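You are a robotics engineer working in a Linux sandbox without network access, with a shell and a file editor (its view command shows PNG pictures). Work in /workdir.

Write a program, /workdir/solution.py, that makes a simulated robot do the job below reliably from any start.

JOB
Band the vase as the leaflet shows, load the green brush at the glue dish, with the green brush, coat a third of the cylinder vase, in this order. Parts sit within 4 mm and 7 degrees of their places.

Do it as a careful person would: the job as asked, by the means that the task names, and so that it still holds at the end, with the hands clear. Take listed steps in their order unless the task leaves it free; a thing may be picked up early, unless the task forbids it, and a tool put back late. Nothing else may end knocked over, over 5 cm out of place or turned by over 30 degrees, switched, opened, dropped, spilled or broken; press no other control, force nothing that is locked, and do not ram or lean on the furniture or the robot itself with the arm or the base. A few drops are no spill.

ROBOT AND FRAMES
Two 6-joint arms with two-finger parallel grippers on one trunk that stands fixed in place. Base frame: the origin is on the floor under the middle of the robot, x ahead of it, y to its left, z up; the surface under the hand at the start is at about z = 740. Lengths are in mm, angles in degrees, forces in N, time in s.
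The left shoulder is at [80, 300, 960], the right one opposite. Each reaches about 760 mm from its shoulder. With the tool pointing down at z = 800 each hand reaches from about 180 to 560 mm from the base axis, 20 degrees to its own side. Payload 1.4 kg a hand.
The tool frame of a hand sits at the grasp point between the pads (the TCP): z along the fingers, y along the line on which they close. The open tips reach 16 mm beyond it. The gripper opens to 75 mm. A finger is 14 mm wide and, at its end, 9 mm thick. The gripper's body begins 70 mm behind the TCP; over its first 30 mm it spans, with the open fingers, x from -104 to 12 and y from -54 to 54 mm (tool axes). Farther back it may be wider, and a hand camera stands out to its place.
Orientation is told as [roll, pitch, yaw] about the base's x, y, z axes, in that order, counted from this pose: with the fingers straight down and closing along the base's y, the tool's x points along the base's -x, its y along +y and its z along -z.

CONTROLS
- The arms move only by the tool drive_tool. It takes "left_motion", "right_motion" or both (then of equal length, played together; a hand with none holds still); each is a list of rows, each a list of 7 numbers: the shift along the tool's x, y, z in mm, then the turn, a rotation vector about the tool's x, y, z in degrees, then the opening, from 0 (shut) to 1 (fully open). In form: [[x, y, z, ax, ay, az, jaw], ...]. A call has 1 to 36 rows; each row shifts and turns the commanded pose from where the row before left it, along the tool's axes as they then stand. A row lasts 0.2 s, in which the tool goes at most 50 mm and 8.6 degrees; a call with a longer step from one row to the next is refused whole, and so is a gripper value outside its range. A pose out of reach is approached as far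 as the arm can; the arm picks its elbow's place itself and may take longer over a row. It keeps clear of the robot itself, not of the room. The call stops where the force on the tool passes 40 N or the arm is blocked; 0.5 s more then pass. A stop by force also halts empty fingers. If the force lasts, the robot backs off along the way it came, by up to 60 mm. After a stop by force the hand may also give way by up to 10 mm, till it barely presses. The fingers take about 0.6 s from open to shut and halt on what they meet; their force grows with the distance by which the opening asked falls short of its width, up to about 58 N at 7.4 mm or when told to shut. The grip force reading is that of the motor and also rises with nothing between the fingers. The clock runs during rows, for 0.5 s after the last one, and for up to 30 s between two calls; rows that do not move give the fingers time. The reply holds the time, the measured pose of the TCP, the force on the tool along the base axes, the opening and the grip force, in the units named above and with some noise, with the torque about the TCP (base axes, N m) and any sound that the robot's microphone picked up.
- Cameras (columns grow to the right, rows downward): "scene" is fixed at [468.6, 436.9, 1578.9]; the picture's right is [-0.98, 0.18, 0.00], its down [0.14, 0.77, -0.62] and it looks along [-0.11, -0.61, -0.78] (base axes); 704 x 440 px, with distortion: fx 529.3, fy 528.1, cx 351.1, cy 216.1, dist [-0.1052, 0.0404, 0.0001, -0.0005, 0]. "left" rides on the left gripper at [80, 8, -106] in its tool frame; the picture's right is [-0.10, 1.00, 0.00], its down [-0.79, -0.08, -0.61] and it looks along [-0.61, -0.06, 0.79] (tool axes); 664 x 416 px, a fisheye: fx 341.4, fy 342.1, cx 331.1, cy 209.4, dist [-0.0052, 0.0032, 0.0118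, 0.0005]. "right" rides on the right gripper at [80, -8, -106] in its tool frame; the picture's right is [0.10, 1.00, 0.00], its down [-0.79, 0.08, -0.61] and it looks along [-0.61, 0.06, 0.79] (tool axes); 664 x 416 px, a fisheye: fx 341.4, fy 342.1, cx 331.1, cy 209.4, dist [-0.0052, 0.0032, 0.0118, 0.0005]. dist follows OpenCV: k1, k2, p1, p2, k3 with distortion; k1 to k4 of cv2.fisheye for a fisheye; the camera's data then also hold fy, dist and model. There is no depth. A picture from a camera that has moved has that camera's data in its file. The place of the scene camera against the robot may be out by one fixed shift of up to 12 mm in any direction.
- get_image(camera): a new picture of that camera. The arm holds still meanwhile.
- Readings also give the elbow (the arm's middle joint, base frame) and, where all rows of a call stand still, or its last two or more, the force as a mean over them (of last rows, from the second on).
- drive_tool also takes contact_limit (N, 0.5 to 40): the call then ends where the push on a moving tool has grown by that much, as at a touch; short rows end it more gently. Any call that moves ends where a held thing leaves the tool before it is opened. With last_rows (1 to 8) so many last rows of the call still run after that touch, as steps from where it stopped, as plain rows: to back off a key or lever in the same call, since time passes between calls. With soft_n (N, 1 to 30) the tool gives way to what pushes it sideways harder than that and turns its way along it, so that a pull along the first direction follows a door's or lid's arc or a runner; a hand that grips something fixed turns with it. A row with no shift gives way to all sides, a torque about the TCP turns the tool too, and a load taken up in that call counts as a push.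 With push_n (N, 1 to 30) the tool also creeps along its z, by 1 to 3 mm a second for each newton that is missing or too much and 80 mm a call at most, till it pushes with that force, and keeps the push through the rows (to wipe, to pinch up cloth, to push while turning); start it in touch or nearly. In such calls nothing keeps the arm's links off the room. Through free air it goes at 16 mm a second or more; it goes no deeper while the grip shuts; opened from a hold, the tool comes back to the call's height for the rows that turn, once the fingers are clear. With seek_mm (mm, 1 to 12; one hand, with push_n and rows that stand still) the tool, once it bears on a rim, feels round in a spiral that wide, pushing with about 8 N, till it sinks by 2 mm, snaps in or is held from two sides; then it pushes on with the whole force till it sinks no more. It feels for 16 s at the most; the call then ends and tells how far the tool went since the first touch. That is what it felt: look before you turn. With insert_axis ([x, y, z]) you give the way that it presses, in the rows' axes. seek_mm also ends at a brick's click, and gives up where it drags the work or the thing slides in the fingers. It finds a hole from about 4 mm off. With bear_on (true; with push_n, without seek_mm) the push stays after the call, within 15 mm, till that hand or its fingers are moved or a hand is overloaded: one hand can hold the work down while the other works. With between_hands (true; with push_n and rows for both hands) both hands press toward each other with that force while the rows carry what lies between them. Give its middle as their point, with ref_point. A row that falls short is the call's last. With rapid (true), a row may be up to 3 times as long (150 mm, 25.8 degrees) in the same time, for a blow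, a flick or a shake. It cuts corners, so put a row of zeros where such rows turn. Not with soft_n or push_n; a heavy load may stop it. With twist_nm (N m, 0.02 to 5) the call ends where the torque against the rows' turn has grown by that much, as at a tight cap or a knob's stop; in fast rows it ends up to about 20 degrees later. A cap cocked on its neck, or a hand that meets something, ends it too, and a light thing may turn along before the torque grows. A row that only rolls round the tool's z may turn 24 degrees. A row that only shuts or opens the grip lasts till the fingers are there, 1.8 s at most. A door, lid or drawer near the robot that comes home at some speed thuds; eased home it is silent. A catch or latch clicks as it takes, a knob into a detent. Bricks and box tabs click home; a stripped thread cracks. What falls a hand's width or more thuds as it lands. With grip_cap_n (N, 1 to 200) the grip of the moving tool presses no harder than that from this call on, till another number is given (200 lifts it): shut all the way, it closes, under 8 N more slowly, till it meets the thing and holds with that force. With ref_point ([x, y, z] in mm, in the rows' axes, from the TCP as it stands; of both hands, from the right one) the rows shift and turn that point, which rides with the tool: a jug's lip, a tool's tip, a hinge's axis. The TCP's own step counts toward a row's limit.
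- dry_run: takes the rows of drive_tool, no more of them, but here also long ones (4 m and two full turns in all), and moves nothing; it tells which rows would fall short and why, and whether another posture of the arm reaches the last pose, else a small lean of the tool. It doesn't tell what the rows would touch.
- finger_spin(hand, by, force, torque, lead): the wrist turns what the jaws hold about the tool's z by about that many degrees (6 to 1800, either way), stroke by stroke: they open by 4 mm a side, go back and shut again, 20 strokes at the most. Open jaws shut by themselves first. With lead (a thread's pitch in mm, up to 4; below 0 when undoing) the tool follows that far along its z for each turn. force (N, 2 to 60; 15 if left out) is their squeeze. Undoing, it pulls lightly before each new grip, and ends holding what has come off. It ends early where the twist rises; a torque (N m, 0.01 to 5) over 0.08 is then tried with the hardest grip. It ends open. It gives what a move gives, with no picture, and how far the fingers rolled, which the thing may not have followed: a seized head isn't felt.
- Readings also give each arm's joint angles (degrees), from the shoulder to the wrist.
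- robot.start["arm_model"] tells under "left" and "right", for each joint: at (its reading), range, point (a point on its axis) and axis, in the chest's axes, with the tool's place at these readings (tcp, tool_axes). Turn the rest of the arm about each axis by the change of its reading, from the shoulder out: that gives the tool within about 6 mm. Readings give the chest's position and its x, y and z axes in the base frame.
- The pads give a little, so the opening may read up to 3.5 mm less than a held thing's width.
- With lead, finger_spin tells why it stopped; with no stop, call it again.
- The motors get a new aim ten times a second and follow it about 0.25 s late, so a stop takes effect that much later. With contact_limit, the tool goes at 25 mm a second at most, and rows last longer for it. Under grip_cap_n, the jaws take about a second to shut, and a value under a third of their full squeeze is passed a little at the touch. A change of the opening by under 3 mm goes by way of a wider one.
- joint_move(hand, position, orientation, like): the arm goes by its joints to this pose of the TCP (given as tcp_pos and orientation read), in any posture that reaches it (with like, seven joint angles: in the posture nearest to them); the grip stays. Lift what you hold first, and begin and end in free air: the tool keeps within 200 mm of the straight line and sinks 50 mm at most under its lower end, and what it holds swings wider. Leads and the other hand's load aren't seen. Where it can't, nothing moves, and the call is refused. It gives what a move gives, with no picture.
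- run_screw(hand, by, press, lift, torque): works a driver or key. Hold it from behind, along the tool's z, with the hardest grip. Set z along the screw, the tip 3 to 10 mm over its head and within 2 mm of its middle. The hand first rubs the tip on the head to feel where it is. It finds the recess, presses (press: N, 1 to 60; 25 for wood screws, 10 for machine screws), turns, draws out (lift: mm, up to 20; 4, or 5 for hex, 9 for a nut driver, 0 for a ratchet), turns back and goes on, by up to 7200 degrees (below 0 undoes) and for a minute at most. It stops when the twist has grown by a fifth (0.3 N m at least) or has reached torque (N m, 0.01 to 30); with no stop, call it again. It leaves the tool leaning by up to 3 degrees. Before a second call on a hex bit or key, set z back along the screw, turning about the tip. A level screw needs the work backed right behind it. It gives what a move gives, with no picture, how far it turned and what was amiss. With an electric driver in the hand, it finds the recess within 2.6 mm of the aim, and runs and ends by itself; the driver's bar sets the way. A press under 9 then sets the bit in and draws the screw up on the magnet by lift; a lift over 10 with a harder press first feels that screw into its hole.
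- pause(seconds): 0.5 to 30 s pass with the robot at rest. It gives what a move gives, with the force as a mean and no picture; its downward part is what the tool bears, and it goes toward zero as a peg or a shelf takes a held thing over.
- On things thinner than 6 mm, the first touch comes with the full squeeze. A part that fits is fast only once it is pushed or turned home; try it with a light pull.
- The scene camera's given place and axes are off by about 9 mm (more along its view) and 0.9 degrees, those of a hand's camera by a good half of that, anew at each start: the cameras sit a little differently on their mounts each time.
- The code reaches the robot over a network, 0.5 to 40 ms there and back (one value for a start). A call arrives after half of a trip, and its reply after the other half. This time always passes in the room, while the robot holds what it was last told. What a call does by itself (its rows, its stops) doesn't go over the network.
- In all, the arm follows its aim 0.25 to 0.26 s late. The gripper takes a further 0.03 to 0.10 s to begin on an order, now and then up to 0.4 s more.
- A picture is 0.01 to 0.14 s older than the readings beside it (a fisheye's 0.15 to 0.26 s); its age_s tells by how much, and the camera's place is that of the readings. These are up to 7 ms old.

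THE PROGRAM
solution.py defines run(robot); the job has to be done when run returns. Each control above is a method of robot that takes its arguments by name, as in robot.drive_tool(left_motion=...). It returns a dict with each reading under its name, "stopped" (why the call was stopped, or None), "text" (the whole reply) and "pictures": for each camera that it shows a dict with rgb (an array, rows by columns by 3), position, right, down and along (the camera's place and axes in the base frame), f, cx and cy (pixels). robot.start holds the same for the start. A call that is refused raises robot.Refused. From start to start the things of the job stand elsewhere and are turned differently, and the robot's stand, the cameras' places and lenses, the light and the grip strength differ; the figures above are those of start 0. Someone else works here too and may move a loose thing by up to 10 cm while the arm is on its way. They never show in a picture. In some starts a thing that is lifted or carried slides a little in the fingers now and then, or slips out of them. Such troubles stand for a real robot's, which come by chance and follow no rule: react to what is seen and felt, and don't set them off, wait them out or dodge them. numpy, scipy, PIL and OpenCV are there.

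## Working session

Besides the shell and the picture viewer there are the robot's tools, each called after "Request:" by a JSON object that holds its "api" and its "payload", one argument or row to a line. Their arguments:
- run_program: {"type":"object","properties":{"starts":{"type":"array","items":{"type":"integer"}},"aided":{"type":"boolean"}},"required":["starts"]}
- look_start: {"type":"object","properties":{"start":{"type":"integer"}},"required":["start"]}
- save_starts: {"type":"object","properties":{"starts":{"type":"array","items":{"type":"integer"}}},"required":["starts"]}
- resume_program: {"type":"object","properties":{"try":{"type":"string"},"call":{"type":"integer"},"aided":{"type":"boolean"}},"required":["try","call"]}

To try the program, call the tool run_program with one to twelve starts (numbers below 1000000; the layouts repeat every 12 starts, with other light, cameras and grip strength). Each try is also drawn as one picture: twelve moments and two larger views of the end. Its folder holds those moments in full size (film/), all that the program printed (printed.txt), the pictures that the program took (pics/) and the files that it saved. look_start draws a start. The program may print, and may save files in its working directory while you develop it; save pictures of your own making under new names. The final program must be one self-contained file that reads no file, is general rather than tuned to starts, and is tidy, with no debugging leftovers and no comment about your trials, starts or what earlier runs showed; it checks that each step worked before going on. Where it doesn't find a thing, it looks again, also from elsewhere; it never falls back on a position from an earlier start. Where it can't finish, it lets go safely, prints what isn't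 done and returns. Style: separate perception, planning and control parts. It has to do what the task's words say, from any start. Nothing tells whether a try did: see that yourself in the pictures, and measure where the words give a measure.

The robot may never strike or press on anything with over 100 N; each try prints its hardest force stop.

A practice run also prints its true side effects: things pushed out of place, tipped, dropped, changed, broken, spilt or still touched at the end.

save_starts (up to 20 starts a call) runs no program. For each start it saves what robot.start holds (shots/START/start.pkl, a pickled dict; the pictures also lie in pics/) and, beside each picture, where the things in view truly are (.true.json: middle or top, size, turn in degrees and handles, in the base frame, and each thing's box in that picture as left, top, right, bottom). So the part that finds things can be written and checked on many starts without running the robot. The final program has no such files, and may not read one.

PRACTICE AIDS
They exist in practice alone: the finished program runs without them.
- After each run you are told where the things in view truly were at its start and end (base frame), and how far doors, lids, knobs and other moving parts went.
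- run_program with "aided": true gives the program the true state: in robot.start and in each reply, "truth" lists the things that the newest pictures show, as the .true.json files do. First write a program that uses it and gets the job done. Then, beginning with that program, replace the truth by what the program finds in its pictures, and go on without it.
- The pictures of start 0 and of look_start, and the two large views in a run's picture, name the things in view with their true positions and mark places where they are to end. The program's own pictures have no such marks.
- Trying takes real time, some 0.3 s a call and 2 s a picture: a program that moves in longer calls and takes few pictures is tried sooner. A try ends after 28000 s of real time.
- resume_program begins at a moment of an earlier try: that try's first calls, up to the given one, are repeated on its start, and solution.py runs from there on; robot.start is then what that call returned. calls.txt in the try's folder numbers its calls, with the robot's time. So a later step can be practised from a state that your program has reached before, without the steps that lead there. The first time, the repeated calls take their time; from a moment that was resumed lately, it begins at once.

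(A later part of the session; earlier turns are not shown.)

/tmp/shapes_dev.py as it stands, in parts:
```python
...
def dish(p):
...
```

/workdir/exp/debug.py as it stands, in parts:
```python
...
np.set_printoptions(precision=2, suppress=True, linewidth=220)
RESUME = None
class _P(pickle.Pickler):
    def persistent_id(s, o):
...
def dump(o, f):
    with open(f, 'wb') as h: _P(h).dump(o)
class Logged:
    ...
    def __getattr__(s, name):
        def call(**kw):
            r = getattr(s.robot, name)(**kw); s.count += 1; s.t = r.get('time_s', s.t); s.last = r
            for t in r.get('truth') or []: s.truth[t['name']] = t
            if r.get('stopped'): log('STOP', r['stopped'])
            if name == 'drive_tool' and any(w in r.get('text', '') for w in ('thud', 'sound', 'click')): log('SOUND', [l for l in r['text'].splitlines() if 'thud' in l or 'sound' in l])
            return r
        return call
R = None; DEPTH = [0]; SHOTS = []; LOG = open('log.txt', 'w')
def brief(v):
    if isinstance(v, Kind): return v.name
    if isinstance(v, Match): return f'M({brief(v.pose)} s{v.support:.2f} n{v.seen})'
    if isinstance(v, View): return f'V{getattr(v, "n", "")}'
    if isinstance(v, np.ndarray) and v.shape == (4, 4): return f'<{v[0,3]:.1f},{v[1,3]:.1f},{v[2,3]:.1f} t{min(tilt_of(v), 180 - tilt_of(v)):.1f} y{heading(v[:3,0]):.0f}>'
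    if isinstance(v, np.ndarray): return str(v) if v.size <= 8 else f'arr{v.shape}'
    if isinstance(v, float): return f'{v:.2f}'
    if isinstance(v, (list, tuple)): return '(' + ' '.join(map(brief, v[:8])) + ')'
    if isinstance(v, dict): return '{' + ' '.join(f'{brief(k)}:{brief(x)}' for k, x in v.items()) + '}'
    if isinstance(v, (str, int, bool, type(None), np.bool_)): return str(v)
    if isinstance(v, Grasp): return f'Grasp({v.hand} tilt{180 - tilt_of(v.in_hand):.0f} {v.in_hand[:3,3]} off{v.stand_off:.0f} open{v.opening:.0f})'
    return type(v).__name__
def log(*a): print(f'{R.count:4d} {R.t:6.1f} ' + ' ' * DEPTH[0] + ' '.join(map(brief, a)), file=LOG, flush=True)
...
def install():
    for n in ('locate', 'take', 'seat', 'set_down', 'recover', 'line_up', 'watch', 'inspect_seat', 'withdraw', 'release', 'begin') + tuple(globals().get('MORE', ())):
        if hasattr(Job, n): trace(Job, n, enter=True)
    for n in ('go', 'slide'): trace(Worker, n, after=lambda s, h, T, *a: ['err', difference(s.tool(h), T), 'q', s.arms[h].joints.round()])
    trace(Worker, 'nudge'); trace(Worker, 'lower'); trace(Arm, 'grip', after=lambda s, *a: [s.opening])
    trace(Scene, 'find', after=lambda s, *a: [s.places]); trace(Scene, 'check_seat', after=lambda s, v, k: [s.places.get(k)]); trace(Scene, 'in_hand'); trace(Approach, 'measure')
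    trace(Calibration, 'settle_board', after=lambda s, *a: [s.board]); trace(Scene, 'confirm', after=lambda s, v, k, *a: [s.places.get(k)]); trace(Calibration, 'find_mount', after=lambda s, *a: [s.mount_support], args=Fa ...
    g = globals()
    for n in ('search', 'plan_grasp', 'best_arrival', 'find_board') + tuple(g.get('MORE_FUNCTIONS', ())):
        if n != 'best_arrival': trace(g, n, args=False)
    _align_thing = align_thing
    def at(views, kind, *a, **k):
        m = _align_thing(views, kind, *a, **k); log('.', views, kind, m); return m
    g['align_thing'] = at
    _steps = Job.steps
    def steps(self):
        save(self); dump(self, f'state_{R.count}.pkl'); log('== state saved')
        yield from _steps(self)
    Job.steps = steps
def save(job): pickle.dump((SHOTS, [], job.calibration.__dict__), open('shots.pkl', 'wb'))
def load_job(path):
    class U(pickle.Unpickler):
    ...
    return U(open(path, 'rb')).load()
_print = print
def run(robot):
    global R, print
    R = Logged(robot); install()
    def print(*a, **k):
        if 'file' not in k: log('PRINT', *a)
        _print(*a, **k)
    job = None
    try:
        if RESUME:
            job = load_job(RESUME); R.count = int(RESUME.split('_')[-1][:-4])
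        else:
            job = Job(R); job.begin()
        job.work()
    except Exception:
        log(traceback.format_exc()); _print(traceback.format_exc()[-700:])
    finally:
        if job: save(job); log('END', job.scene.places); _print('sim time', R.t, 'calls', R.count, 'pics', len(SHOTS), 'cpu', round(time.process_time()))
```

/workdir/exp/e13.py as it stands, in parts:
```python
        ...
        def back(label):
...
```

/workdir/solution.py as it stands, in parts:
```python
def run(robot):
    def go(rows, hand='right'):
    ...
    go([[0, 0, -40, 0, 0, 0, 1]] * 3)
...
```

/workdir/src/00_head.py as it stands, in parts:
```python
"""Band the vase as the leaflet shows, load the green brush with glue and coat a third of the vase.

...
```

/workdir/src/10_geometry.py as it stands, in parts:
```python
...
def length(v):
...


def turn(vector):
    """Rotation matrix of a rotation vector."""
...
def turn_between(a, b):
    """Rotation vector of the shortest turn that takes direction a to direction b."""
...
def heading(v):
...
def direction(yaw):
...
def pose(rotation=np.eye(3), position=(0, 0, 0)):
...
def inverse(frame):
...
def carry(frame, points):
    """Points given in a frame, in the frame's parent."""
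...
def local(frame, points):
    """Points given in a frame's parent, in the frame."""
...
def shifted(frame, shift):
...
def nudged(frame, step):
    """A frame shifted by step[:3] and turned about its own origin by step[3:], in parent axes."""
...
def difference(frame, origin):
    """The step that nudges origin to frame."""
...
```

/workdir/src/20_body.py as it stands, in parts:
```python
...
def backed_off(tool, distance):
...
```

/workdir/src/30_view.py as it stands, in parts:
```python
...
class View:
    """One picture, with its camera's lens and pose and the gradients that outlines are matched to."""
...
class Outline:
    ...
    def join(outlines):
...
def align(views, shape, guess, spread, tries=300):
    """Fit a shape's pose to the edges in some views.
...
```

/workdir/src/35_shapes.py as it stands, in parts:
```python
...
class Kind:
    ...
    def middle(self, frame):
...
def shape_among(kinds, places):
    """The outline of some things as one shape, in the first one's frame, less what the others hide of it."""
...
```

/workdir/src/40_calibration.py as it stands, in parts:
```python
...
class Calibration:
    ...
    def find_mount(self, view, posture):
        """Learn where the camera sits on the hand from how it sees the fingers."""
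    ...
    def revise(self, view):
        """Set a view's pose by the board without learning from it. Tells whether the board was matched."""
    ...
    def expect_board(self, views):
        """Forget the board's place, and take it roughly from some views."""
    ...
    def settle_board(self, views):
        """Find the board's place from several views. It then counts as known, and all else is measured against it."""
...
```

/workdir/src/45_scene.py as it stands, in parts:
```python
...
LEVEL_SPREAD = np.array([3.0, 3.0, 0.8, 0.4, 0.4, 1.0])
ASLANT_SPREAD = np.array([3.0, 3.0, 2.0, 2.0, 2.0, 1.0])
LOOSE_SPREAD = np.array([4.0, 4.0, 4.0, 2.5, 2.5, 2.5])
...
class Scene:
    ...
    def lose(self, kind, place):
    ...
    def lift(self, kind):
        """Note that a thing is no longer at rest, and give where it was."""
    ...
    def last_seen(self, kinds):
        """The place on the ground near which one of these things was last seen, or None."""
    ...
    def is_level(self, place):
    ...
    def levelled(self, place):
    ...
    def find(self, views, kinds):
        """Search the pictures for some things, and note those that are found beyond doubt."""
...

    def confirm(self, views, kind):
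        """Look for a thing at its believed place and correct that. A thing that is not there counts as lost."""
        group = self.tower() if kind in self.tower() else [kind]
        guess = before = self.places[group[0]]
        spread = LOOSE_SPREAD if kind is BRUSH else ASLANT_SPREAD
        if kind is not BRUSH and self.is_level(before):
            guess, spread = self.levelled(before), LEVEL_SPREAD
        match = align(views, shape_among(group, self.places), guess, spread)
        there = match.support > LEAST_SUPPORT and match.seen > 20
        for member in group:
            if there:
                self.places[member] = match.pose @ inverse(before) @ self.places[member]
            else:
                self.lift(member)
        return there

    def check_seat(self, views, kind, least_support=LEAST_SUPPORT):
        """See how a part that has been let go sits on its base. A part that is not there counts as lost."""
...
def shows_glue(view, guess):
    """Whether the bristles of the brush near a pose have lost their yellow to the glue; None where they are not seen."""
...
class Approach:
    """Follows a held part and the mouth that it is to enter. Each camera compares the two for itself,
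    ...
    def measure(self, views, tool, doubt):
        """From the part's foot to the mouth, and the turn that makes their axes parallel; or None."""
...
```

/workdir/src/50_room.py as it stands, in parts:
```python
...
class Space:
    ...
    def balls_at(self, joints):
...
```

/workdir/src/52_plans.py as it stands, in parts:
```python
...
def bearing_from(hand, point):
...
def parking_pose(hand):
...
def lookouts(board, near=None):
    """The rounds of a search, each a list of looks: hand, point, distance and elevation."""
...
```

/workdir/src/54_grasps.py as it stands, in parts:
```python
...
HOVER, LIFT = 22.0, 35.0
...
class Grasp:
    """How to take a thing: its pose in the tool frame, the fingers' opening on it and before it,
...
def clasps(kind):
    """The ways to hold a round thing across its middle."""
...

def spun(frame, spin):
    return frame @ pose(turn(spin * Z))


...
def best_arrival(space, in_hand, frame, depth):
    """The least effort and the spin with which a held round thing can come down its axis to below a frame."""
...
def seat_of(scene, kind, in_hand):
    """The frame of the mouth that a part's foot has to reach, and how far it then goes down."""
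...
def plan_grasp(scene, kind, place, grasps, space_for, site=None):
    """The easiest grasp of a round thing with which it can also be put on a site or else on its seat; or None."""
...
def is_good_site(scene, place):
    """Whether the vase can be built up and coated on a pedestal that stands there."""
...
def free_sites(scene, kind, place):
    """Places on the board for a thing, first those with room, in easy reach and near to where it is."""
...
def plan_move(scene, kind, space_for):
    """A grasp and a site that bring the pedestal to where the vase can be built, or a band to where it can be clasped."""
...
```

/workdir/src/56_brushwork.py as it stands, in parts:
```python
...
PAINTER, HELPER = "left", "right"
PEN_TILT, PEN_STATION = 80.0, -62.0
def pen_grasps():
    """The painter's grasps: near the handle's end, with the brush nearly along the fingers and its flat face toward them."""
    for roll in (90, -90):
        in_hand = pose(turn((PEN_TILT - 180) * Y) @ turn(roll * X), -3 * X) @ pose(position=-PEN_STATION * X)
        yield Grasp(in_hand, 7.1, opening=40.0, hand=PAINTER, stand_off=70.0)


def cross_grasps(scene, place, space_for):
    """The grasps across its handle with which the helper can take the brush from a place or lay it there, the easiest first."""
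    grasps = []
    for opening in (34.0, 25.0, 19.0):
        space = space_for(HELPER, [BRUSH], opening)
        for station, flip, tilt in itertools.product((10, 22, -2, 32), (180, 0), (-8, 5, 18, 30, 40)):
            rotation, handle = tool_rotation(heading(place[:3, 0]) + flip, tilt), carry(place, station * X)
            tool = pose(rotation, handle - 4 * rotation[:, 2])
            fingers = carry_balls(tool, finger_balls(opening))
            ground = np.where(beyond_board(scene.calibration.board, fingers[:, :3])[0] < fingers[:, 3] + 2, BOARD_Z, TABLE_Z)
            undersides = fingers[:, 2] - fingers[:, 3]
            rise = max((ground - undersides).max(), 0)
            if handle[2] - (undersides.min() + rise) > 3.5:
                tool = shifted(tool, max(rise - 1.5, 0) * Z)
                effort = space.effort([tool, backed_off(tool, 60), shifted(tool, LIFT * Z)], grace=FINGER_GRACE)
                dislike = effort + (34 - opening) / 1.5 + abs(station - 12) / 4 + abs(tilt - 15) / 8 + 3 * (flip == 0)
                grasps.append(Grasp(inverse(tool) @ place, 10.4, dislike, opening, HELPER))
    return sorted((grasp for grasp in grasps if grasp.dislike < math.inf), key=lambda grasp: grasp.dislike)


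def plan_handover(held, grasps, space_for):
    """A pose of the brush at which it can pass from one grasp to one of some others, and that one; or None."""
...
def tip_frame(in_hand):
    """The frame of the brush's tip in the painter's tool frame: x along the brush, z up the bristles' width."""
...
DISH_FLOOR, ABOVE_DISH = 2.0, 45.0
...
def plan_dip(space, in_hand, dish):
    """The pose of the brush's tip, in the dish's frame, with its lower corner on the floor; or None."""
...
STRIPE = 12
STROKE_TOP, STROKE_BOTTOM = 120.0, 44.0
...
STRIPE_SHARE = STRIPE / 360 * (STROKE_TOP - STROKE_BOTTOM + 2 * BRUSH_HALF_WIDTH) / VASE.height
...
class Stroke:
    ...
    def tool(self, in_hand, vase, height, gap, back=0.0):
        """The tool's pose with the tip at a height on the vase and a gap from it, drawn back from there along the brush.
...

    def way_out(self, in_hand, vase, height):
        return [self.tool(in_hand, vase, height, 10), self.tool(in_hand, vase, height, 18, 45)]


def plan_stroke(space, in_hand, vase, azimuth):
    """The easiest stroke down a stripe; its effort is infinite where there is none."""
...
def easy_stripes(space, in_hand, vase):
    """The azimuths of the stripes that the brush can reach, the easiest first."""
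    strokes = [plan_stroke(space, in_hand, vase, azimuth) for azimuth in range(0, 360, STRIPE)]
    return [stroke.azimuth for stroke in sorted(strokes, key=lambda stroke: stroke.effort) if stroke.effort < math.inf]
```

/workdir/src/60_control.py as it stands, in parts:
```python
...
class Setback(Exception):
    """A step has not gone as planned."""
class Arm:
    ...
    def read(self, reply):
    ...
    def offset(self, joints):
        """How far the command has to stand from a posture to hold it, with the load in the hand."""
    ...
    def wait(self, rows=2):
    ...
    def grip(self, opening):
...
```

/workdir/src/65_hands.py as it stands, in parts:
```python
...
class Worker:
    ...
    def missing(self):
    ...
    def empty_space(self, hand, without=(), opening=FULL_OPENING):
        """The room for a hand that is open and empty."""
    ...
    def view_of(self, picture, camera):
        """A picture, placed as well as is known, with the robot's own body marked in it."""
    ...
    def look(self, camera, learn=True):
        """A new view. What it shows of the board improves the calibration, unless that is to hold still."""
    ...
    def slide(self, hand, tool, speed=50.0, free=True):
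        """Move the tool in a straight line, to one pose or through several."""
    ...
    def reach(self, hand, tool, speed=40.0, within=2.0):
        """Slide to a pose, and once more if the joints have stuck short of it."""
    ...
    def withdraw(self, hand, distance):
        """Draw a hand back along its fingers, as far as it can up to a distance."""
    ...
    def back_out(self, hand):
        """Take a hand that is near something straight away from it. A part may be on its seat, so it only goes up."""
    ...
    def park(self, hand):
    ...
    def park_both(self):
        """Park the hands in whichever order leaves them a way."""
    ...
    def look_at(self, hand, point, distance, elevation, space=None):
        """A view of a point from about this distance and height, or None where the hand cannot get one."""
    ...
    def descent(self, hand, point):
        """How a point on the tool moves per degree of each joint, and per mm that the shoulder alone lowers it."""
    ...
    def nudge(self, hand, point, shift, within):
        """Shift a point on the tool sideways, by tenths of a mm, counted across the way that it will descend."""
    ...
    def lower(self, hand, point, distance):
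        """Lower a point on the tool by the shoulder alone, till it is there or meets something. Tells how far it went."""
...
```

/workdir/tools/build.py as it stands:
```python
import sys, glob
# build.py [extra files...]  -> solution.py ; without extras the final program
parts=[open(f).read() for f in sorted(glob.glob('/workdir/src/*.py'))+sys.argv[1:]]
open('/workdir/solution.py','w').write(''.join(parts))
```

```bash
cd /workdir && cp src/70_assembly.py /tmp/70_old.py && cat > src/70_assembly.py <<'EOF'

# ======================================================================================
# The job: finding the things and putting the vase together
# ======================================================================================

LAST_GAP, FIRST_DEPTH = 10.0, 12.0


class Builder(Worker):
    """Finds things, takes them and seats them."""

    def begin(self):
        """Learn how the cameras sit, clear the view and find the board roughly."""
        pictures = self.robot.start["pictures"]
        for hand, arm in self.arms.items():
            self.calibration.find_mount(View(pictures[hand]), arm.posture)
        views = [self.view_of(picture, camera) for camera, picture in pictures.items()]
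        for hand in HANDS:
            with contextlib.suppress(Setback):
                self.slide(hand, parking_pose(hand), 200)
        self.calibration.expect_board(views + [self.look("scene")])

    def locate(self):
        """Look around, round by round, until no thing is missing."""
        views = []
        for looks in lookouts(self.calibration.board, self.scene.last_seen(self.missing())):
            for hand, point, distance, elevation in looks:
                self.park(OTHER[hand])
                views.append(self.look_at(hand, point, distance, elevation))
            self.park(hand)
            views = [view for view in views if view is not None] + [self.look("scene")]
            if not self.calibration.board_settled or sum(map(self.calibration.revise, views)) < 2:
                self.calibration.settle_board(views)
                for view in views:
                    self.calibration.revise(view)
            self.scene.find(views, self.missing())
            if not self.missing():
                return
        raise Setback("the " + " and the ".join(kind.name for kind in self.missing()) + " cannot be found")

    def confirm(self, views, kind, spread=None):
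        if not self.scene.confirm(views, kind, spread):
            raise Setback(f"the {kind.name} is not where it was")

    def holder_of(self, kind):
        return next((hand for hand, arm in self.arms.items() if arm.held is kind), None)

    def close_on(self, kind, grasp):
        """Come up to a thing, looking on the way, and grip it."""
        hand, arm = grasp.hand, self.arms[grasp.hand]

        def aim():
            return self.scene.places[kind] @ inverse(grasp.in_hand)

        arm.grip(grasp.opening)
        self.go(hand, backed_off(aim(), grasp.stand_off))
        self.confirm([self.look(hand)], kind)
        self.slide(hand, backed_off(aim(), 0.55 * grasp.stand_off), 60)
        self.confirm([self.look(hand)], kind)
        self.reach(hand, aim())
        arm.grip(0)
        place = self.scene.lift(kind)
        if abs(arm.opening - grasp.width) > 3.5:
            raise Setback(f"the fingers have not closed on the {kind.name}")
        arm.held, arm.grasp, arm.in_hand = kind, grasp, squared(kind, inverse(self.tool(hand)) @ place, grasp)

    def take(self, kind, grasp):
        self.close_on(kind, grasp)
        self.slide(grasp.hand, shifted(self.tool(grasp.hand), LIFT * Z), free=False)
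        self.check_grip(grasp.hand)

    def check_grip(self, hand, view=None):
        """See how the held thing sits in the fingers."""
        arm = self.arms[hand]
        in_hand = self.scene.in_hand([view or self.look(hand, learn=False)], arm.held, self.tool(hand), arm.in_hand)
        if in_hand is None:
            raise Setback(f"the {arm.held.name} does not sit in the fingers as it should")
        arm.in_hand = in_hand

    def release(self, hand):
        """Open the fingers, and believe the thing to stay where it is."""
        arm = self.arms[hand]
        self.scene.places[arm.held] = self.tool(hand) @ arm.in_hand
        arm.held = None
        arm.grip(arm.grasp.opening)

    def fetch(self, kind):
        """Take a part so that it can be seated, after moving it first if it lies too awkwardly."""
        for moved in (False, True):
            self.park_both()
            grasp = plan_grasp(self.scene, kind, self.scene.places[kind], clasps(kind), self.empty_space)
            if grasp is not None:
                return self.take(kind, grasp)
            if not moved:
                self.move(kind)
        raise Setback(f"no hand can take the {kind.name}")

    def move(self, kind):
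        """Stand a round thing on a better place."""
        self.park_both()
        plan = plan_move(self.scene, kind, self.empty_space)
        if plan is None:
            raise Setback(f"no hand can move the {kind.name} to a better place")
        grasp, site = plan
        self.take(kind, grasp)
        self.set_down(grasp.hand, [site])

    def set_down(self, hand, sites):
        """Stand a held round thing on the first of some level places that will do."""
        arm = self.arms[hand]
        kind, space = arm.held, self.empty_space(hand, opening=arm.grasp.opening)
        for site in sites:
            effort, spin = best_arrival(space, arm.in_hand, site, 0)
            if effort < math.inf:
                break
        else:
            raise Setback(f"the {kind.name} cannot be set down")
        self.go(hand, shifted(spun(site, spin), HOVER * Z) @ inverse(arm.in_hand))
        self.check_grip(hand)
        self.slide(hand, shifted(spun(site, spin), -3 * Z) @ inverse(arm.in_hand), 25, free=False)
        self.release(hand)
        self.scene.places[kind] = self.scene.levelled(self.scene.places[kind])
        self.withdraw(hand, 80)
        self.confirm([self.look(hand)], kind)

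    def watch(self, hand, point, tools):
        """Have a hand look at a point from the side, out of the way of some poses of the other hand."""
        space, other = self.space(hand), self.space(OTHER[hand])
        busy = [other.balls_at(joints) for joints in map(other.joints_for, tools) if joints is not None]
        view = self.look_at(hand, point, 230, 20, replace(space, other_arm=np.vstack([space.other_arm, *busy])))
        if view is None:
            raise Setback(f"the {hand} hand finds no place to watch from")
        return view

    def line_up(self, hand, approach, aside):
        """Bring a held part square over its seat, or as far aside of it as asked. Gives its foot and the gap that is left."""
        doubt = 4.0
        for _ in range(8):
            measured = approach.measure({camera: self.look(camera, learn=False) for camera in HANDS}, self.tool(hand), doubt)
            if measured is None:
                raise Setback(f"the {approach.kind.name} and its seat are not both to be seen")
            (offset, lean), doubt = measured, 2.0
            self.arms[hand].in_hand = approach.seen[hand][0]
            part = self.tool(hand) @ self.arms[hand].in_hand
            foot, gap = part[:3, 3], -offset[2]
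            downward = self.descent(hand, foot)[1]
            miss = offset + aside - gap * downward
            if length(lean) > 2.0 or length(miss) > 4.0 or not 4 < gap < 18:
                self.slide(hand, nudged(part, np.r_[offset + aside - LAST_GAP * downward, lean]) @ inverse(part) @ self.tool(hand), 25)
            elif length(miss) > approach.seat.slack:
                self.nudge(hand, foot, miss, 0.6 * approach.seat.slack)
            else:
                break
        return foot, gap

    def insert(self, hand, approach):
        """Lower a part into the mouth of its seat, trying a little to each side if it stands on the rim. Gives its depth."""
        outward = direction(bearing_from(hand, self.tool(hand)[:3, 3]))
        for aside in (0 * Z, 0 * Z, outward, -outward, np.cross(Z, outward), np.cross(outward, Z)):
            foot, gap = self.line_up(hand, approach, aside * approach.seat.slack)
            travel = self.lower(hand, foot, gap + FIRST_DEPTH)
            if travel > gap + 5.5:
                return travel - gap
            self.lower(hand, foot - travel * Z, -LAST_GAP)
        raise Setback(f"the {approach.kind.name} does not go into its seat")

    def seat(self, kind):
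        """Put a part on its base, under the eyes of both hands."""
        if self.holder_of(kind) is None:
            self.fetch(kind)
        hand, seat = self.holder_of(kind), SEATS[kind]
        arm, watcher = self.arms[hand], OTHER[hand]
        mouth, depth = seat_of(self.scene, kind, arm.in_hand)
        effort, spin = best_arrival(self.empty_space(hand, [VASE]), arm.in_hand, mouth, depth)
        if effort == math.inf:
            self.set_down(hand, free_sites(self.scene, kind, mouth)[:30:3])
            raise Setback(f"the {kind.name} cannot be brought to its seat in this grip")

        def tool_at(height):
            return spun(self.scene.places[seat.base], spin) @ pose(position=(seat.mouth + height) * Z) @ inverse(arm.in_hand)

        self.go(hand, tool_at(HOVER))
        self.check_grip(hand)
        self.confirm([self.watch(watcher, mouth[:3, 3], [tool_at(-depth), backed_off(tool_at(-depth), 80)])], seat.base)
        entered = self.insert(hand, Approach(self.scene, kind, arm.in_hand))
        home = depth + (2 if depth >= seat.mouth - seat.rest else 0)
        self.slide(hand, shifted(self.tool(hand), (entered - home) * mouth[:3, 2]), 30, free=False)
        self.release(hand)
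        self.withdraw(hand, 85)
        views = [self.look(hand), self.look_at(watcher, carry(self.scene.places[seat.base], (seat.rest + 15) * Z), 240, 25)]
        if not self.scene.check_seat([view for view in views if view], kind):
            raise Setback(f"the {kind.name} does not sit in its place")

EOF
cat > src/80_coating.py <<'EOF'

# ======================================================================================
# The job: working with the brush
# ======================================================================================

STROKES_PER_DIP = 7
CLOSE_UP_SPREAD = np.array([4.0, 4.0, 3.0, 0.5, 0.5, 0.0])


@dataclass
class Coat:
    """How far the coating has come: the stripes still to be brushed, those done, and the strokes left in the brush."""
    to_do: list = None
    done: set = field(default_factory=set)
    charge: int = 0

    @property
    def share(self):
        return len(self.done) * STRIPE_SHARE

    @property
    def finished(self):
        return self.to_do == [] and self.share > 1 / 3


class Painter(Builder):
    """Takes the brush, loads it, coats the vase and puts the brush back."""

    def __init__(self, robot):
        super().__init__(robot)
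        self.coat, self.brush_home, self.glue_seen = Coat(), None, False

    def take_brush(self):
        """Bring the brush into the painter's grasp, by way of the helper's."""
        if self.holder_of(BRUSH) is None:
            self.park_both()
            place = self.scene.places[BRUSH]
            self.brush_home = place if self.brush_home is None else self.brush_home
            grasps = cross_grasps(self.scene, place, self.empty_space)
            grasp = next((grasp for grasp in grasps[:8] if plan_handover(grasp, pen_grasps(), self.empty_space)), None)
            if grasp is None:
                raise Setback("no hand can take the brush")
            self.take(BRUSH, grasp)
        self.hand_over(HELPER, pen_grasps())

    def hand_over(self, giver, grasps):
        arm = self.arms[giver]
        self.park(OTHER[giver])
        plan = plan_handover(replace(arm.grasp, in_hand=arm.in_hand), grasps, self.empty_space)
        if plan is None:
            raise Setback("the brush cannot be passed from hand to hand")
        frame, grasp = plan
        self.go(giver, frame @ inverse(arm.in_hand))
        self.check_grip(giver)
        self.scene.places[BRUSH] = self.tool(giver) @ arm.in_hand
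        self.close_on(BRUSH, grasp)
        arm.held = None
        arm.grip(arm.grasp.opening)
        self.withdraw(giver, arm.grasp.stand_off + 15)
        self.park(giver)
        self.check_grip(grasp.hand)

    def tip(self):
        return self.tool(PAINTER) @ tip_frame(self.arms[PAINTER].in_hand)

    def load(self):
        """Dip the bristles to the floor of the dish. The first time, the helper looks whether they have taken up glue."""
        arm = self.arms[PAINTER]
        tip = plan_dip(self.space(PAINTER), arm.in_hand, self.scene.places[DISH])
        if tip is None:
            raise Setback("the brush cannot reach into the dish")

        def tool_at(height):
            return shifted(self.scene.places[DISH] @ tip, height * Z) @ inverse(tip_frame(arm.in_hand))

        self.go(PAINTER, tool_at(ABOVE_DISH))
        view = self.look(PAINTER)
        self.confirm([view], DISH)
        self.check_grip(PAINTER, view)
        for deeper in (1, 4):
            self.slide(PAINTER, [tool_at(DISH_HEIGHT + 8), tool_at(-deeper)], 40, free=False)
            arm.wait(5)
            wetted = GLUE_LEVEL - local(self.scene.places[DISH], carry(self.tip(), -BRUSH_HALF_WIDTH * Z))[2]
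            self.slide(PAINTER, tool_at(ABOVE_DISH), 50, free=False)
            if wetted > 3 and (self.glue_seen or self.may_be_loaded()):
                self.coat.charge = STROKES_PER_DIP
                return
        raise Setback("the brush has not taken up glue")

    def may_be_loaded(self):
        """Have the helper look at the bristles. Tells whether they show glue or cannot be seen."""
        brush = self.tool(PAINTER) @ self.arms[PAINTER].in_hand
        view = self.look_at(HELPER, carry(brush, 80 * X), 330, 30)
        self.park(HELPER)
        self.glue_seen = view and shows_glue(view, brush)
        return self.glue_seen is not False

    def press_at(self, stroke, height, way_in):
        """Slide the tip to a height on the vase and press it on. Tells whether the readings show it on the glass."""
        in_hand, vase = self.arms[PAINTER].in_hand, self.scene.places[VASE]
        for beyond in stroke.overtravel(height) + np.array([0, 3.0]):
            self.slide(PAINTER, [*way_in, stroke.tool(in_hand, vase, height, -beyond)], 40, free=False)
            sunk = VASE.radius - length(local(vase, self.tip()[:3, 3])[:2])
            if sunk > 1.5 or beyond - sunk > 7:
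                return True
            way_in = []
        return False

    def brush_stripe(self):
        """Brush the next stripe from top to bottom, and count it if the bristles were on the glass at both ends."""
        arm, coat = self.arms[PAINTER], self.coat
        if not coat.to_do:
            stripes = [azimuth for azimuth in easy_stripes(self.space(PAINTER), arm.in_hand, self.scene.places[VASE]) if azimuth not in coat.done]
            coat.to_do = interleaved(stripes, bearing_from(PAINTER, self.scene.places[VASE][:3, 3]))
            if not stripes:
                raise Setback("the brush cannot reach enough of the vase")
        stroke = plan_stroke(self.space(PAINTER), arm.in_hand, self.scene.places[VASE], coat.to_do.pop(0))
        if stroke.effort == math.inf:
            return

        def way_out(height):
            return stroke.way_out(arm.in_hand, self.scene.places[VASE], height)

        self.go(PAINTER, way_out(STROKE_TOP)[-1])
        view = self.look(PAINTER, learn=False)
        self.confirm([view], VASE, CLOSE_UP_SPREAD)
        self.check_grip(PAINTER, view)
        touched = [self.press_at(stroke, STROKE_TOP, way_out(STROKE_TOP)[:1]), self.press_at(stroke, STROKE_BOTTOM, [])]
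        coat.charge -= 1
        if all(touched):
            coat.done.add(stroke.azimuth)
        self.slide(PAINTER, way_out(STROKE_BOTTOM), 70, free=False)

    def put_brush_back(self):
        """Lay the brush where it was first found, or else on its rests."""
        for place in (self.brush_home, self.calibration.board @ BRUSH_ON_RESTS):
            grasps = cross_grasps(self.scene, place, self.empty_space)
            if grasps:
                break
        else:
            raise Setback("there is no place for the brush")
        if self.holder_of(BRUSH) == PAINTER:
            self.hand_over(PAINTER, grasps[:3])
        arm = self.arms[HELPER]
        self.go(HELPER, shifted(place, LIFT * Z) @ inverse(arm.in_hand))
        self.check_grip(HELPER, self.look(HELPER))
        self.slide(HELPER, shifted(place, -1 * Z) @ inverse(arm.in_hand), 30, free=False)
        self.release(HELPER)
        self.withdraw(HELPER, 70)
        self.confirm([self.look(HELPER)], BRUSH)

EOF
cat > src/90_run.py <<'EOF'

# ======================================================================================
# The job: its steps in their order
# ======================================================================================

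MOST_SETBACKS = 14


class Job(Painter):
    def __init__(self, robot):
        super().__init__(robot)
        self.inspected = False

    def steps(self):
        """Each step's name, whether it is done, and what does it."""
        scene, coat, tower = self.scene, self.coat, self.scene.tower()
        standing = VASE in tower or PEDESTAL in tower and is_good_site(scene, scene.places[PEDESTAL])
        yield "find the things", not self.missing(), self.locate
        yield "stand the pedestal within reach", standing, lambda: self.build(self.move, PEDESTAL)
        for kind in SEATS:
            yield f"seat the {kind.name}", kind in tower, lambda kind=kind: self.build(self.seat, kind)
        yield "take the brush", coat.finished or self.holder_of(BRUSH) == PAINTER, self.take_brush
        yield "load the brush", coat.finished or coat.charge > 0, self.load
        yield "coat a third of the vase", coat.finished, self.brush_stripe
        yield "put the brush back", self.holder_of(BRUSH) is None, self.put_brush_back
        yield "check the banded vase", self.inspected, self.inspect

    def build(self, action, kind):
        """Do a step of the assembly. It needs free hands, and the coating has to come after it."""
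        self.coat, self.inspected = Coat(), False
        self.put_away(keep=kind if kind is not PEDESTAL else None)
        action(kind)

    def put_away(self, keep=None):
        for hand, arm in self.arms.items():
            if arm.held is BRUSH:
                self.put_brush_back()
            elif arm.held not in (None, keep):
                self.set_down(hand, free_sites(self.scene, arm.held, self.tool(hand))[:30:3])

    def inspect(self):
        """See that the vase and its bands still sit as they should."""
        self.park_both()
        views = [self.look_at(HELPER, VASE.middle(self.scene.places[VASE]), 280, 25) or self.look("scene")]
        self.confirm(views, PEDESTAL)
        for kind in (WIDE_BAND, LIPPED_BAND):
            if not self.scene.check_seat(views, kind):
                raise Setback(f"the {kind.name} does not sit in its place")
        self.inspected = True

    def recover(self):
        """After a setback: note what has left the fingers, and get the hands clear."""
        for hand, arm in self.arms.items():
            with contextlib.suppress(Setback):
                arm.wait()
            if arm.held is not None and abs(arm.opening - arm.grasp.width) > 4.5:
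                self.scene.lose(arm.held, self.tool(hand) @ arm.in_hand)
                arm.held = None
            self.scene.places.pop(arm.held, None)
        for hand, arm in self.arms.items():
            with contextlib.suppress(Setback):
                if arm.held is None and arm.jaw == 0:
                    arm.grip(arm.grasp.opening if arm.grasp else FULL_OPENING)
                self.back_out(hand)

    def work(self):
        setbacks = 0
        while setbacks < MOST_SETBACKS:
            name, action = next(((name, action) for name, done, action in self.steps() if not done), (None, None))
            if action is None:
                break
            try:
                action()
            except Setback as setback:
                setbacks += 1
                print(f"Setback in '{name}': {setback}.")
                self.recover()
        self.finish()

    def finish(self):
        """Let go of what is still held, get the hands clear and say how the job stands."""
        undone = [name for name, done, _ in self.steps() if not done]
        with contextlib.suppress(Setback):
            self.put_away()
        with contextlib.suppress(Setback):
            self.park_both()
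        if undone:
            print("Not done: " + "; ".join(undone) + ".")
        else:
            print(f"Done: the vase is banded, and {len(self.coat.done)} stripes of glue cover about {self.coat.share:.0%} of it.")


def run(robot):
    job = Job(robot)
    job.begin()
    job.work()
EOF
python - <<'EOF'
import re
def sub(p, a, b, n=1):
    s=open(p).read(); assert s.count(a)>=1, (p,a); open(p,'w').write(s.replace(a,b) if n==0 else s.replace(a,b,n))
sub('/workdir/src/45_scene.py','''    def confirm(self, views, kind):
''','''    def confirm(self, views, kind, spread=None):
''')
sub('/workdir/src/45_scene.py','''        spread = LOOSE_SPREAD if kind is BRUSH else ASLANT_SPREAD
        if kind is not BRUSH and self.is_level(before):
            guess, spread = self.levelled(before), LEVEL_SPREAD
        match = align(views, shape_among(group, self.places), guess, spread)
''','''        usual = LOOSE_SPREAD if kind is BRUSH else ASLANT_SPREAD
        if kind is not BRUSH and self.is_level(before):
            guess, usual = self.levelled(before), LEVEL_SPREAD
        match = align(views, shape_among(group, self.places), guess, usual if spread is None else spread)
''')
sub('/workdir/src/54_grasps.py','''def spun(frame, spin):''','''def squared(kind, in_hand, grasp):
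    """A thing's pose in the tool frame once the closing fingers have pushed it square between them."""
    axis = in_hand[:3, 2 if kind.radius else 0]
    turned = pose(turn(turn_between(axis, axis * (1, 0, 1)))) @ in_hand
    return shifted(turned, Y * (grasp.in_hand[1, 3] - turned[1, 3]))


def spun(frame, spin):''')
sub('/workdir/src/56_brushwork.py','''    for roll in (90, -90):
        in_hand = pose(turn((PEN_TILT - 180) * Y) @ turn(roll * X), -3 * X) @ pose(position=-PEN_STATION * X)
        yield Grasp(in_hand, 7.1, opening=40.0, hand=PAINTER, stand_off=70.0)
''','''    poses = [pose(turn((PEN_TILT - 180) * Y) @ turn(roll * X), -3 * X) @ pose(position=-PEN_STATION * X) for roll in (90, -90)]
    return [Grasp(in_hand, 7.1, opening=40.0, hand=PAINTER, stand_off=70.0) for in_hand in poses]
''')
sub('/workdir/src/56_brushwork.py','''    def way_out(self, in_hand, vase, height):
''','''    def overtravel(self, height):
        """How far to aim into the glass. The vase gives way at its top, and the wrist where the brush is pushed sideways."""
        return 4 + max(5 * math.cos(self.grazing * RAD) * (STROKE_TOP - height) / (STROKE_TOP - STROKE_BOTTOM), 1)

    def way_out(self, in_hand, vase, height):
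''')
sub('/workdir/src/56_brushwork.py','''    """The azimuths of the stripes that the brush can reach, the easiest first."""
    strokes = [plan_stroke(space, in_hand, vase, azimuth) for azimuth in range(0, 360, STRIPE)]
    return [stroke.azimuth for stroke in sorted(strokes, key=lambda stroke: stroke.effort) if stroke.effort < math.inf]
''','''    """The azimuths of the stripes that the brush can reach."""
    return [azimuth for azimuth in range(0, 360, STRIPE) if plan_stroke(space, in_hand, vase, azimuth).effort < math.inf]


def interleaved(stripes, bearing):
    """Stripes in three sweeps to and fro round the near side, so that neighbours are brushed with different loads."""
    stripes = sorted(stripes, key=lambda azimuth: (azimuth - bearing) % 360)
    return stripes[0::3] + stripes[1::3][::-1] + stripes[2::3]

''')
EOF
cat > /tmp/edit.py <<'EOF'
def sub(p, a, b, n=1):
    p = p if p.startswith('/') else '/workdir/src/' + p
    s=open(p).read(); assert s.count(a)>=1, (p,a); open(p,'w').write(s.replace(a,b) if n==0 else s.replace(a,b,n))
EOF
cp /tmp/edit.py tools/edit.py; tail -5 runs/024_start57/calls.txt; tail -12 runs/024_start57/log.txt | cut -c1-260; ls runs/024_start57 runs/024_start54 runs/024_start58
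```

```text
140 276.9 s get_image
141 279.5 s drive_tool
142 279.5 s get_image
143 283.9 s drive_tool
144 287.3 s drive_tool
 137  273.2  > withdraw right 85
 140  276.9  look right V55
 140  276.9  > inspect_seat lipped band (V55) left
 142  279.5   look left V56
 142  279.5    . (V55 V56) lipped band M(<516.1,-107.1,931.1 t0.3 y0> s0.65 n224)
 142  279.5    . (V55 V56) lipped band M(<516.1,-107.1,931.1 t0.3 y0> s0.65 n224)
 142  279.5    . (V55 V56) lipped band M(<516.9,-107.8,947.8 t2.8 y0> s0.12 n232)
 142  279.5   check_seat (V55 V56) lipped band = True <516.1,-107.1,931.1 t0.3 y0>
 142  279.5 == state saved
 143  283.9 go left <275.0,320.0,985.0 t0.0 y180> = None err [-1.24  0.44 -1.23 -0.09  0.35 -0.11] q [  4.  -0. 105.  80.  89.   7.]
 144  287.3 go right <275.0,-320.0,985.0 t0.0 y180> = None err [ 0.37 -2.31 -0.9   0.03  0.2   0.18] q [ -5.  -4. 108.  74.  89.  -6.]
 144  287.3 END {leaflet:<633.0,-197.5,740.0 t0.0 y-146> brush:<450.7,-3.2,773.1 t1.7 y-139> glue dish:<742.6,157.6,739.7 t0.5 y97> pedestal:<517.1,-107.8,746.1 t0.9 y0> vase:<516.6,-107.3,799.1 t0.2 y0> wide band:<516.6,-107.2,810.9 t1.2 y0> lipped band:<516.
runs/024_start54:
calls.txt
film
film.png
log.txt
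pics
printed.txt
shots.pkl
solution.py
state_121.pkl
state_14.pkl
state_3.pkl
state_44.pkl
state_77.pkl

runs/024_start57:
calls.txt
film
film.png
log.txt
pics
printed.txt
shots.pkl
solution.py
state_111.pkl
state_14.pkl
state_142.pkl
state_3.pkl
state_76.pkl

runs/024_start58:
calls.txt
film
film.png
log.txt
pics
printed.txt
shots.pkl
solution.py
state_102.pkl
state_14.pkl
state_140.pkl
state_29.pkl
state_3.pkl
state_69.pkl
```

```bash
cd /workdir && ls src && grep -n "def squared\|def interleaved\|def overtravel\|spread=None" src/*.py && python - <<'EOF'
exec(open('/workdir/tools/edit.py').read())
p='/workdir/exp/debug.py'
s=open(p).read()
if 'hand_over' not in s:
    sub(p, "            if r.get('stopped'): log('STOP', r['stopped'])\n", "            if r.get('stopped'): log('STOP', r['stopped'])\n            if 'out of reach' in r.get('text', ''): log('SHORT', r['text'][:200].replace('\\n', ' | '))\n")
    sub(p, "'watch', 'inspect_seat', 'withdraw', 'release', 'begin')", "'watch', 'withdraw', 'release', 'begin', 'close_on', 'hand_over', 'load', 'may_be_loaded', 'brush_stripe', 'put_brush_back', 'inspect', 'insert', 'back_out', 'take_brush', 'move')")
    sub(p, "lambda s, h, T, *a: ['err', difference(s.tool(h), T),", "lambda s, h, T, *a: ['err', difference(s.tool(h), np.reshape(T, (-1, 4, 4))[-1]),")
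    sub(p, "('search', 'plan_grasp', 'best_arrival', 'find_board')", "('search', 'plan_grasp', 'find_board', 'plan_handover', 'plan_dip', 'shows_glue', 'easy_stripes')")
    sub(p, "    _align_thing = align_thing\n", """    _press = Painter.press_at
    def press_at(self, stroke, height, way):
        r = _press(self, stroke, height, way); p = local(self.scene.places[VASE], self.tip()[:3, 3])
        log('PRESS', stroke.azimuth, stroke.grazing, stroke.slope, height, r, 'sunk', VASE.radius - length(p[:2]), 'z', p[2], 'az', heading(self.tip()[:3, 3] - self.scene.places[VASE][:3, 3]) % 360)
        if PEEK: self.look('left', learn=False)
        return r
    Painter.press_at = press_at
    _align_thing = align_thing
""")
    sub(p, "RESUME = None\n", "RESUME = None; PEEK = False; STOP_AFTER = None\n")
    sub(p, "            job = load_job(RESUME);", "            job = load_job(RESUME); upgrade(job);")
    sub(p, "_print = print\n", """def upgrade(job):
    if not hasattr(job.scene, 'seated'):
        job.scene.seated = {k for k in SEATS}
        for k, seat in SEATS.items(): job.scene.places[k] = job.scene.places[seat.base] @ pose(position=seat.rest * Z)
    for k, v in dict(coat=Coat(), brush_home=None, glue_seen=False, inspected=False).items(): vars(job).setdefault(k, v)
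_print = print
""")
    sub(p, "        save(self); dump(self, f'state_{R.count}.pkl'); log('== state saved')\n", "        save(self); dump(self, f'state_{R.count}.pkl'); log('== state saved')\n        if STOP_AFTER and STOP_AFTER(self): raise RuntimeError('stop')\n")
    sub(p, "    if isinstance(v, Match):", "    if isinstance(v, Stroke): return f'S{v.azimuth}/{v.grazing}/{v.slope}'\n    if isinstance(v, Match):")
EOF
cat > tools/mk.sh <<'EOF'
#!/bin/bash
# mk.sh 'python lines to append'  -> debug solution.py
cd /workdir; printf '%s\n' "$@" > /tmp/extra.py; python tools/build.py exp/debug.py /tmp/extra.py && python -m pyflakes solution.py 2>/dev/null | head; python -c "compile(open('/workdir/solution.py').read(), 's', 'exec')"
EOF
chmod +x tools/mk.sh; tools/mk.sh "RESUME='/workdir/runs/024_start57/state_142.pkl'; PEEK=True; MOST_SETBACKS=2" "STOP_AFTER=lambda j: j.coat.to_do is not None and j.coat.charge <= 4"; python tools/smoke.py 2>&1 | tail -5
```

```text
00_head.py
10_geometry.py
12_solids.py
20_body.py
30_view.py
35_shapes.py
36_search.py
40_calibration.py
45_scene.py
50_room.py
52_plans.py
54_grasps.py
56_brushwork.py
60_control.py
65_hands.py
70_assembly.py
80_coating.py
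90_run.py
src/45_scene.py:95:    def confirm(self, views, kind, spread=None):
src/54_grasps.py:46:def squared(kind, in_hand, grasp):
src/56_brushwork.py:136:    def overtravel(self, height):
src/56_brushwork.py:160:def interleaved(stripes, bearing):
src/70_assembly.py:41:    def confirm(self, views, kind, spread=None):
Setback in 'take the brush': no hand can take the brush.
Setback in 'take the brush': no hand can take the brush.
Not done: take the brush; load the brush; coat a third of the vase; check the banded vase.
sim time 0.0 calls 164 pics 0 cpu 3
```

```bash
cd /workdir && cat /tmp/fake/log.txt | cut -c1-220 | head -20
```

```text
 142    0.0 == state saved
 142    0.0 > take_brush
 144    0.0  go left <275.0,320.0,985.0 t0.0 y180> = None err [ 165.97 -314.02   61.09  -19.25  -39.27  -51.67] q [-34.  23.  70.  50. 102.  18.]
 146    0.0  go right <275.0,-320.0,985.0 t0.0 y180> = None err [-133.35 -109.44  -16.46   -4.93   27.2   -19.63] q [-37.   0. 118.  82. 106. -15.]
 148    0.0  go left <275.0,320.0,985.0 t0.0 y180> = None err [ 165.97 -314.02   61.09  -19.25  -39.27  -51.67] q [-34.  23.  70.  50. 102.  18.]
 148    0.0 PRINT Setback in 'take the brush': no hand can take the brush.
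 148    0.0 > recover
 150    0.0  > back_out left
 150    0.0  > back_out right
 150    0.0 == state saved
 150    0.0 > take_brush
 152    0.0  go left <275.0,320.0,985.0 t0.0 y180> = None err [ 165.97 -314.02   61.09  -19.25  -39.27  -51.67] q [-34.  23.  70.  50. 102.  18.]
 154    0.0  go right <275.0,-320.0,985.0 t0.0 y180> = None err [-129.39 -109.72  -17.2    -5.04   26.29  -19.61] q [-37.   0. 117.  82. 105. -14.]
 156    0.0  go left <275.0,320.0,985.0 t0.0 y180> = None err [ 165.97 -314.02   61.09  -19.25  -39.27  -51.67] q [-34.  23.  70.  50. 102.  18.]
 156    0.0 PRINT Setback in 'take the brush': no hand can take the brush.
 156    0.0 > recover
 158    0.0  > back_out left
 158    0.0  > back_out right
 158    0.0 == state saved
 160    0.0 go left <275.0,320.0,985.0 t0.0 y180> = None err [ 165.97 -314.02   61.09  -19.25  -39.27  -51.67] q [-34.  23.  70.  50. 102.  18.]
```

```bash
cd /workdir && python - <<'EOF'
exec(open('/workdir/tools/edit.py').read())
sub('70_assembly.py', """        arm.grip(grasp.opening)
        self.go(hand, backed_off(aim(), grasp.stand_off))""", """        arm.grasp = grasp
        arm.grip(grasp.opening)
        self.go(hand, backed_off(aim(), grasp.stand_off))""")
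sub('70_assembly.py', "arm.held, arm.grasp, arm.in_hand = kind, grasp, squared(", "arm.held, arm.in_hand = kind, squared(")
sub('90_run.py', "arm.grip(arm.grasp.opening if arm.grasp else FULL_OPENING)", "arm.grip(arm.grasp.opening)")
EOF
tools/mk.sh "RESUME='/workdir/runs/024_start57/state_142.pkl'; PEEK=True; MOST_SETBACKS=2" "STOP_AFTER=lambda j: j.coat.to_do is not None and j.coat.charge <= 4"
```

```text
(no output)
```

Request:
{"api": "resume_program", "payload": {
  "try": "024_start57",
  "call": 142,
  "aided": true
}}

```text
start 57: the program ran to its end; ended at 375 s after 37 calls; force stops 0; side effects: none; picture: runs/026_start57/film.png
truly, at the start (base frame, mm): glass pedestal middle [512.0, -98.0, 780.0], turned 177.0 degrees; cylinder vase middle [573.0, 2.0, 820.0], turned -138.0 degrees; wide rhinestone band middle [317.0, -116.0, 758.0], turned -41.0 degrees; lipped rhinestone band middle [392.0, -202.0, 756.0], turned -46.0 degrees; green brush middle [449.0, 5.0, 771.0], turned -138.0 degrees; glue dish middle [734.0, 169.0, 753.0], turned -82.0 degrees; vase project board middle [493.0, -62.0, 756.0], turned -138.0 degrees; vase leaflet middle [688.0, -264.0, 873.0], turned -145.0 degrees
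truly, at the end (base frame, mm): glass pedestal middle [512.0, -98.0, 780.0], turned 178.0 degrees; cylinder vase middle [513.0, -98.0, 870.0], turned -147.0 degrees; wide rhinestone band middle [513.0, -98.0, 822.0], turned -61.0 degrees; lipped rhinestone band middle [513.0, -98.0, 938.0], turned -35.0 degrees; green brush middle [450.0, 8.0, 771.0], turned -137.0 degrees; glue dish middle [734.0, 169.0, 753.0], turned -82.0 degrees; vase project board middle [494.0, -62.0, 756.0], turned -138.0 degrees; vase leaflet middle [688.0, -264.0, 873.0], turned -145.0 degrees
Setback in 'take the brush': the brush is not where it was.
Setback in 'take the brush': the brush is not where it was.
Not done: take the brush; load the brush; coat a third of the vase; put the brush back; check the banded vase.
sim time 375.2 calls 179 pics 9 cpu 30
```

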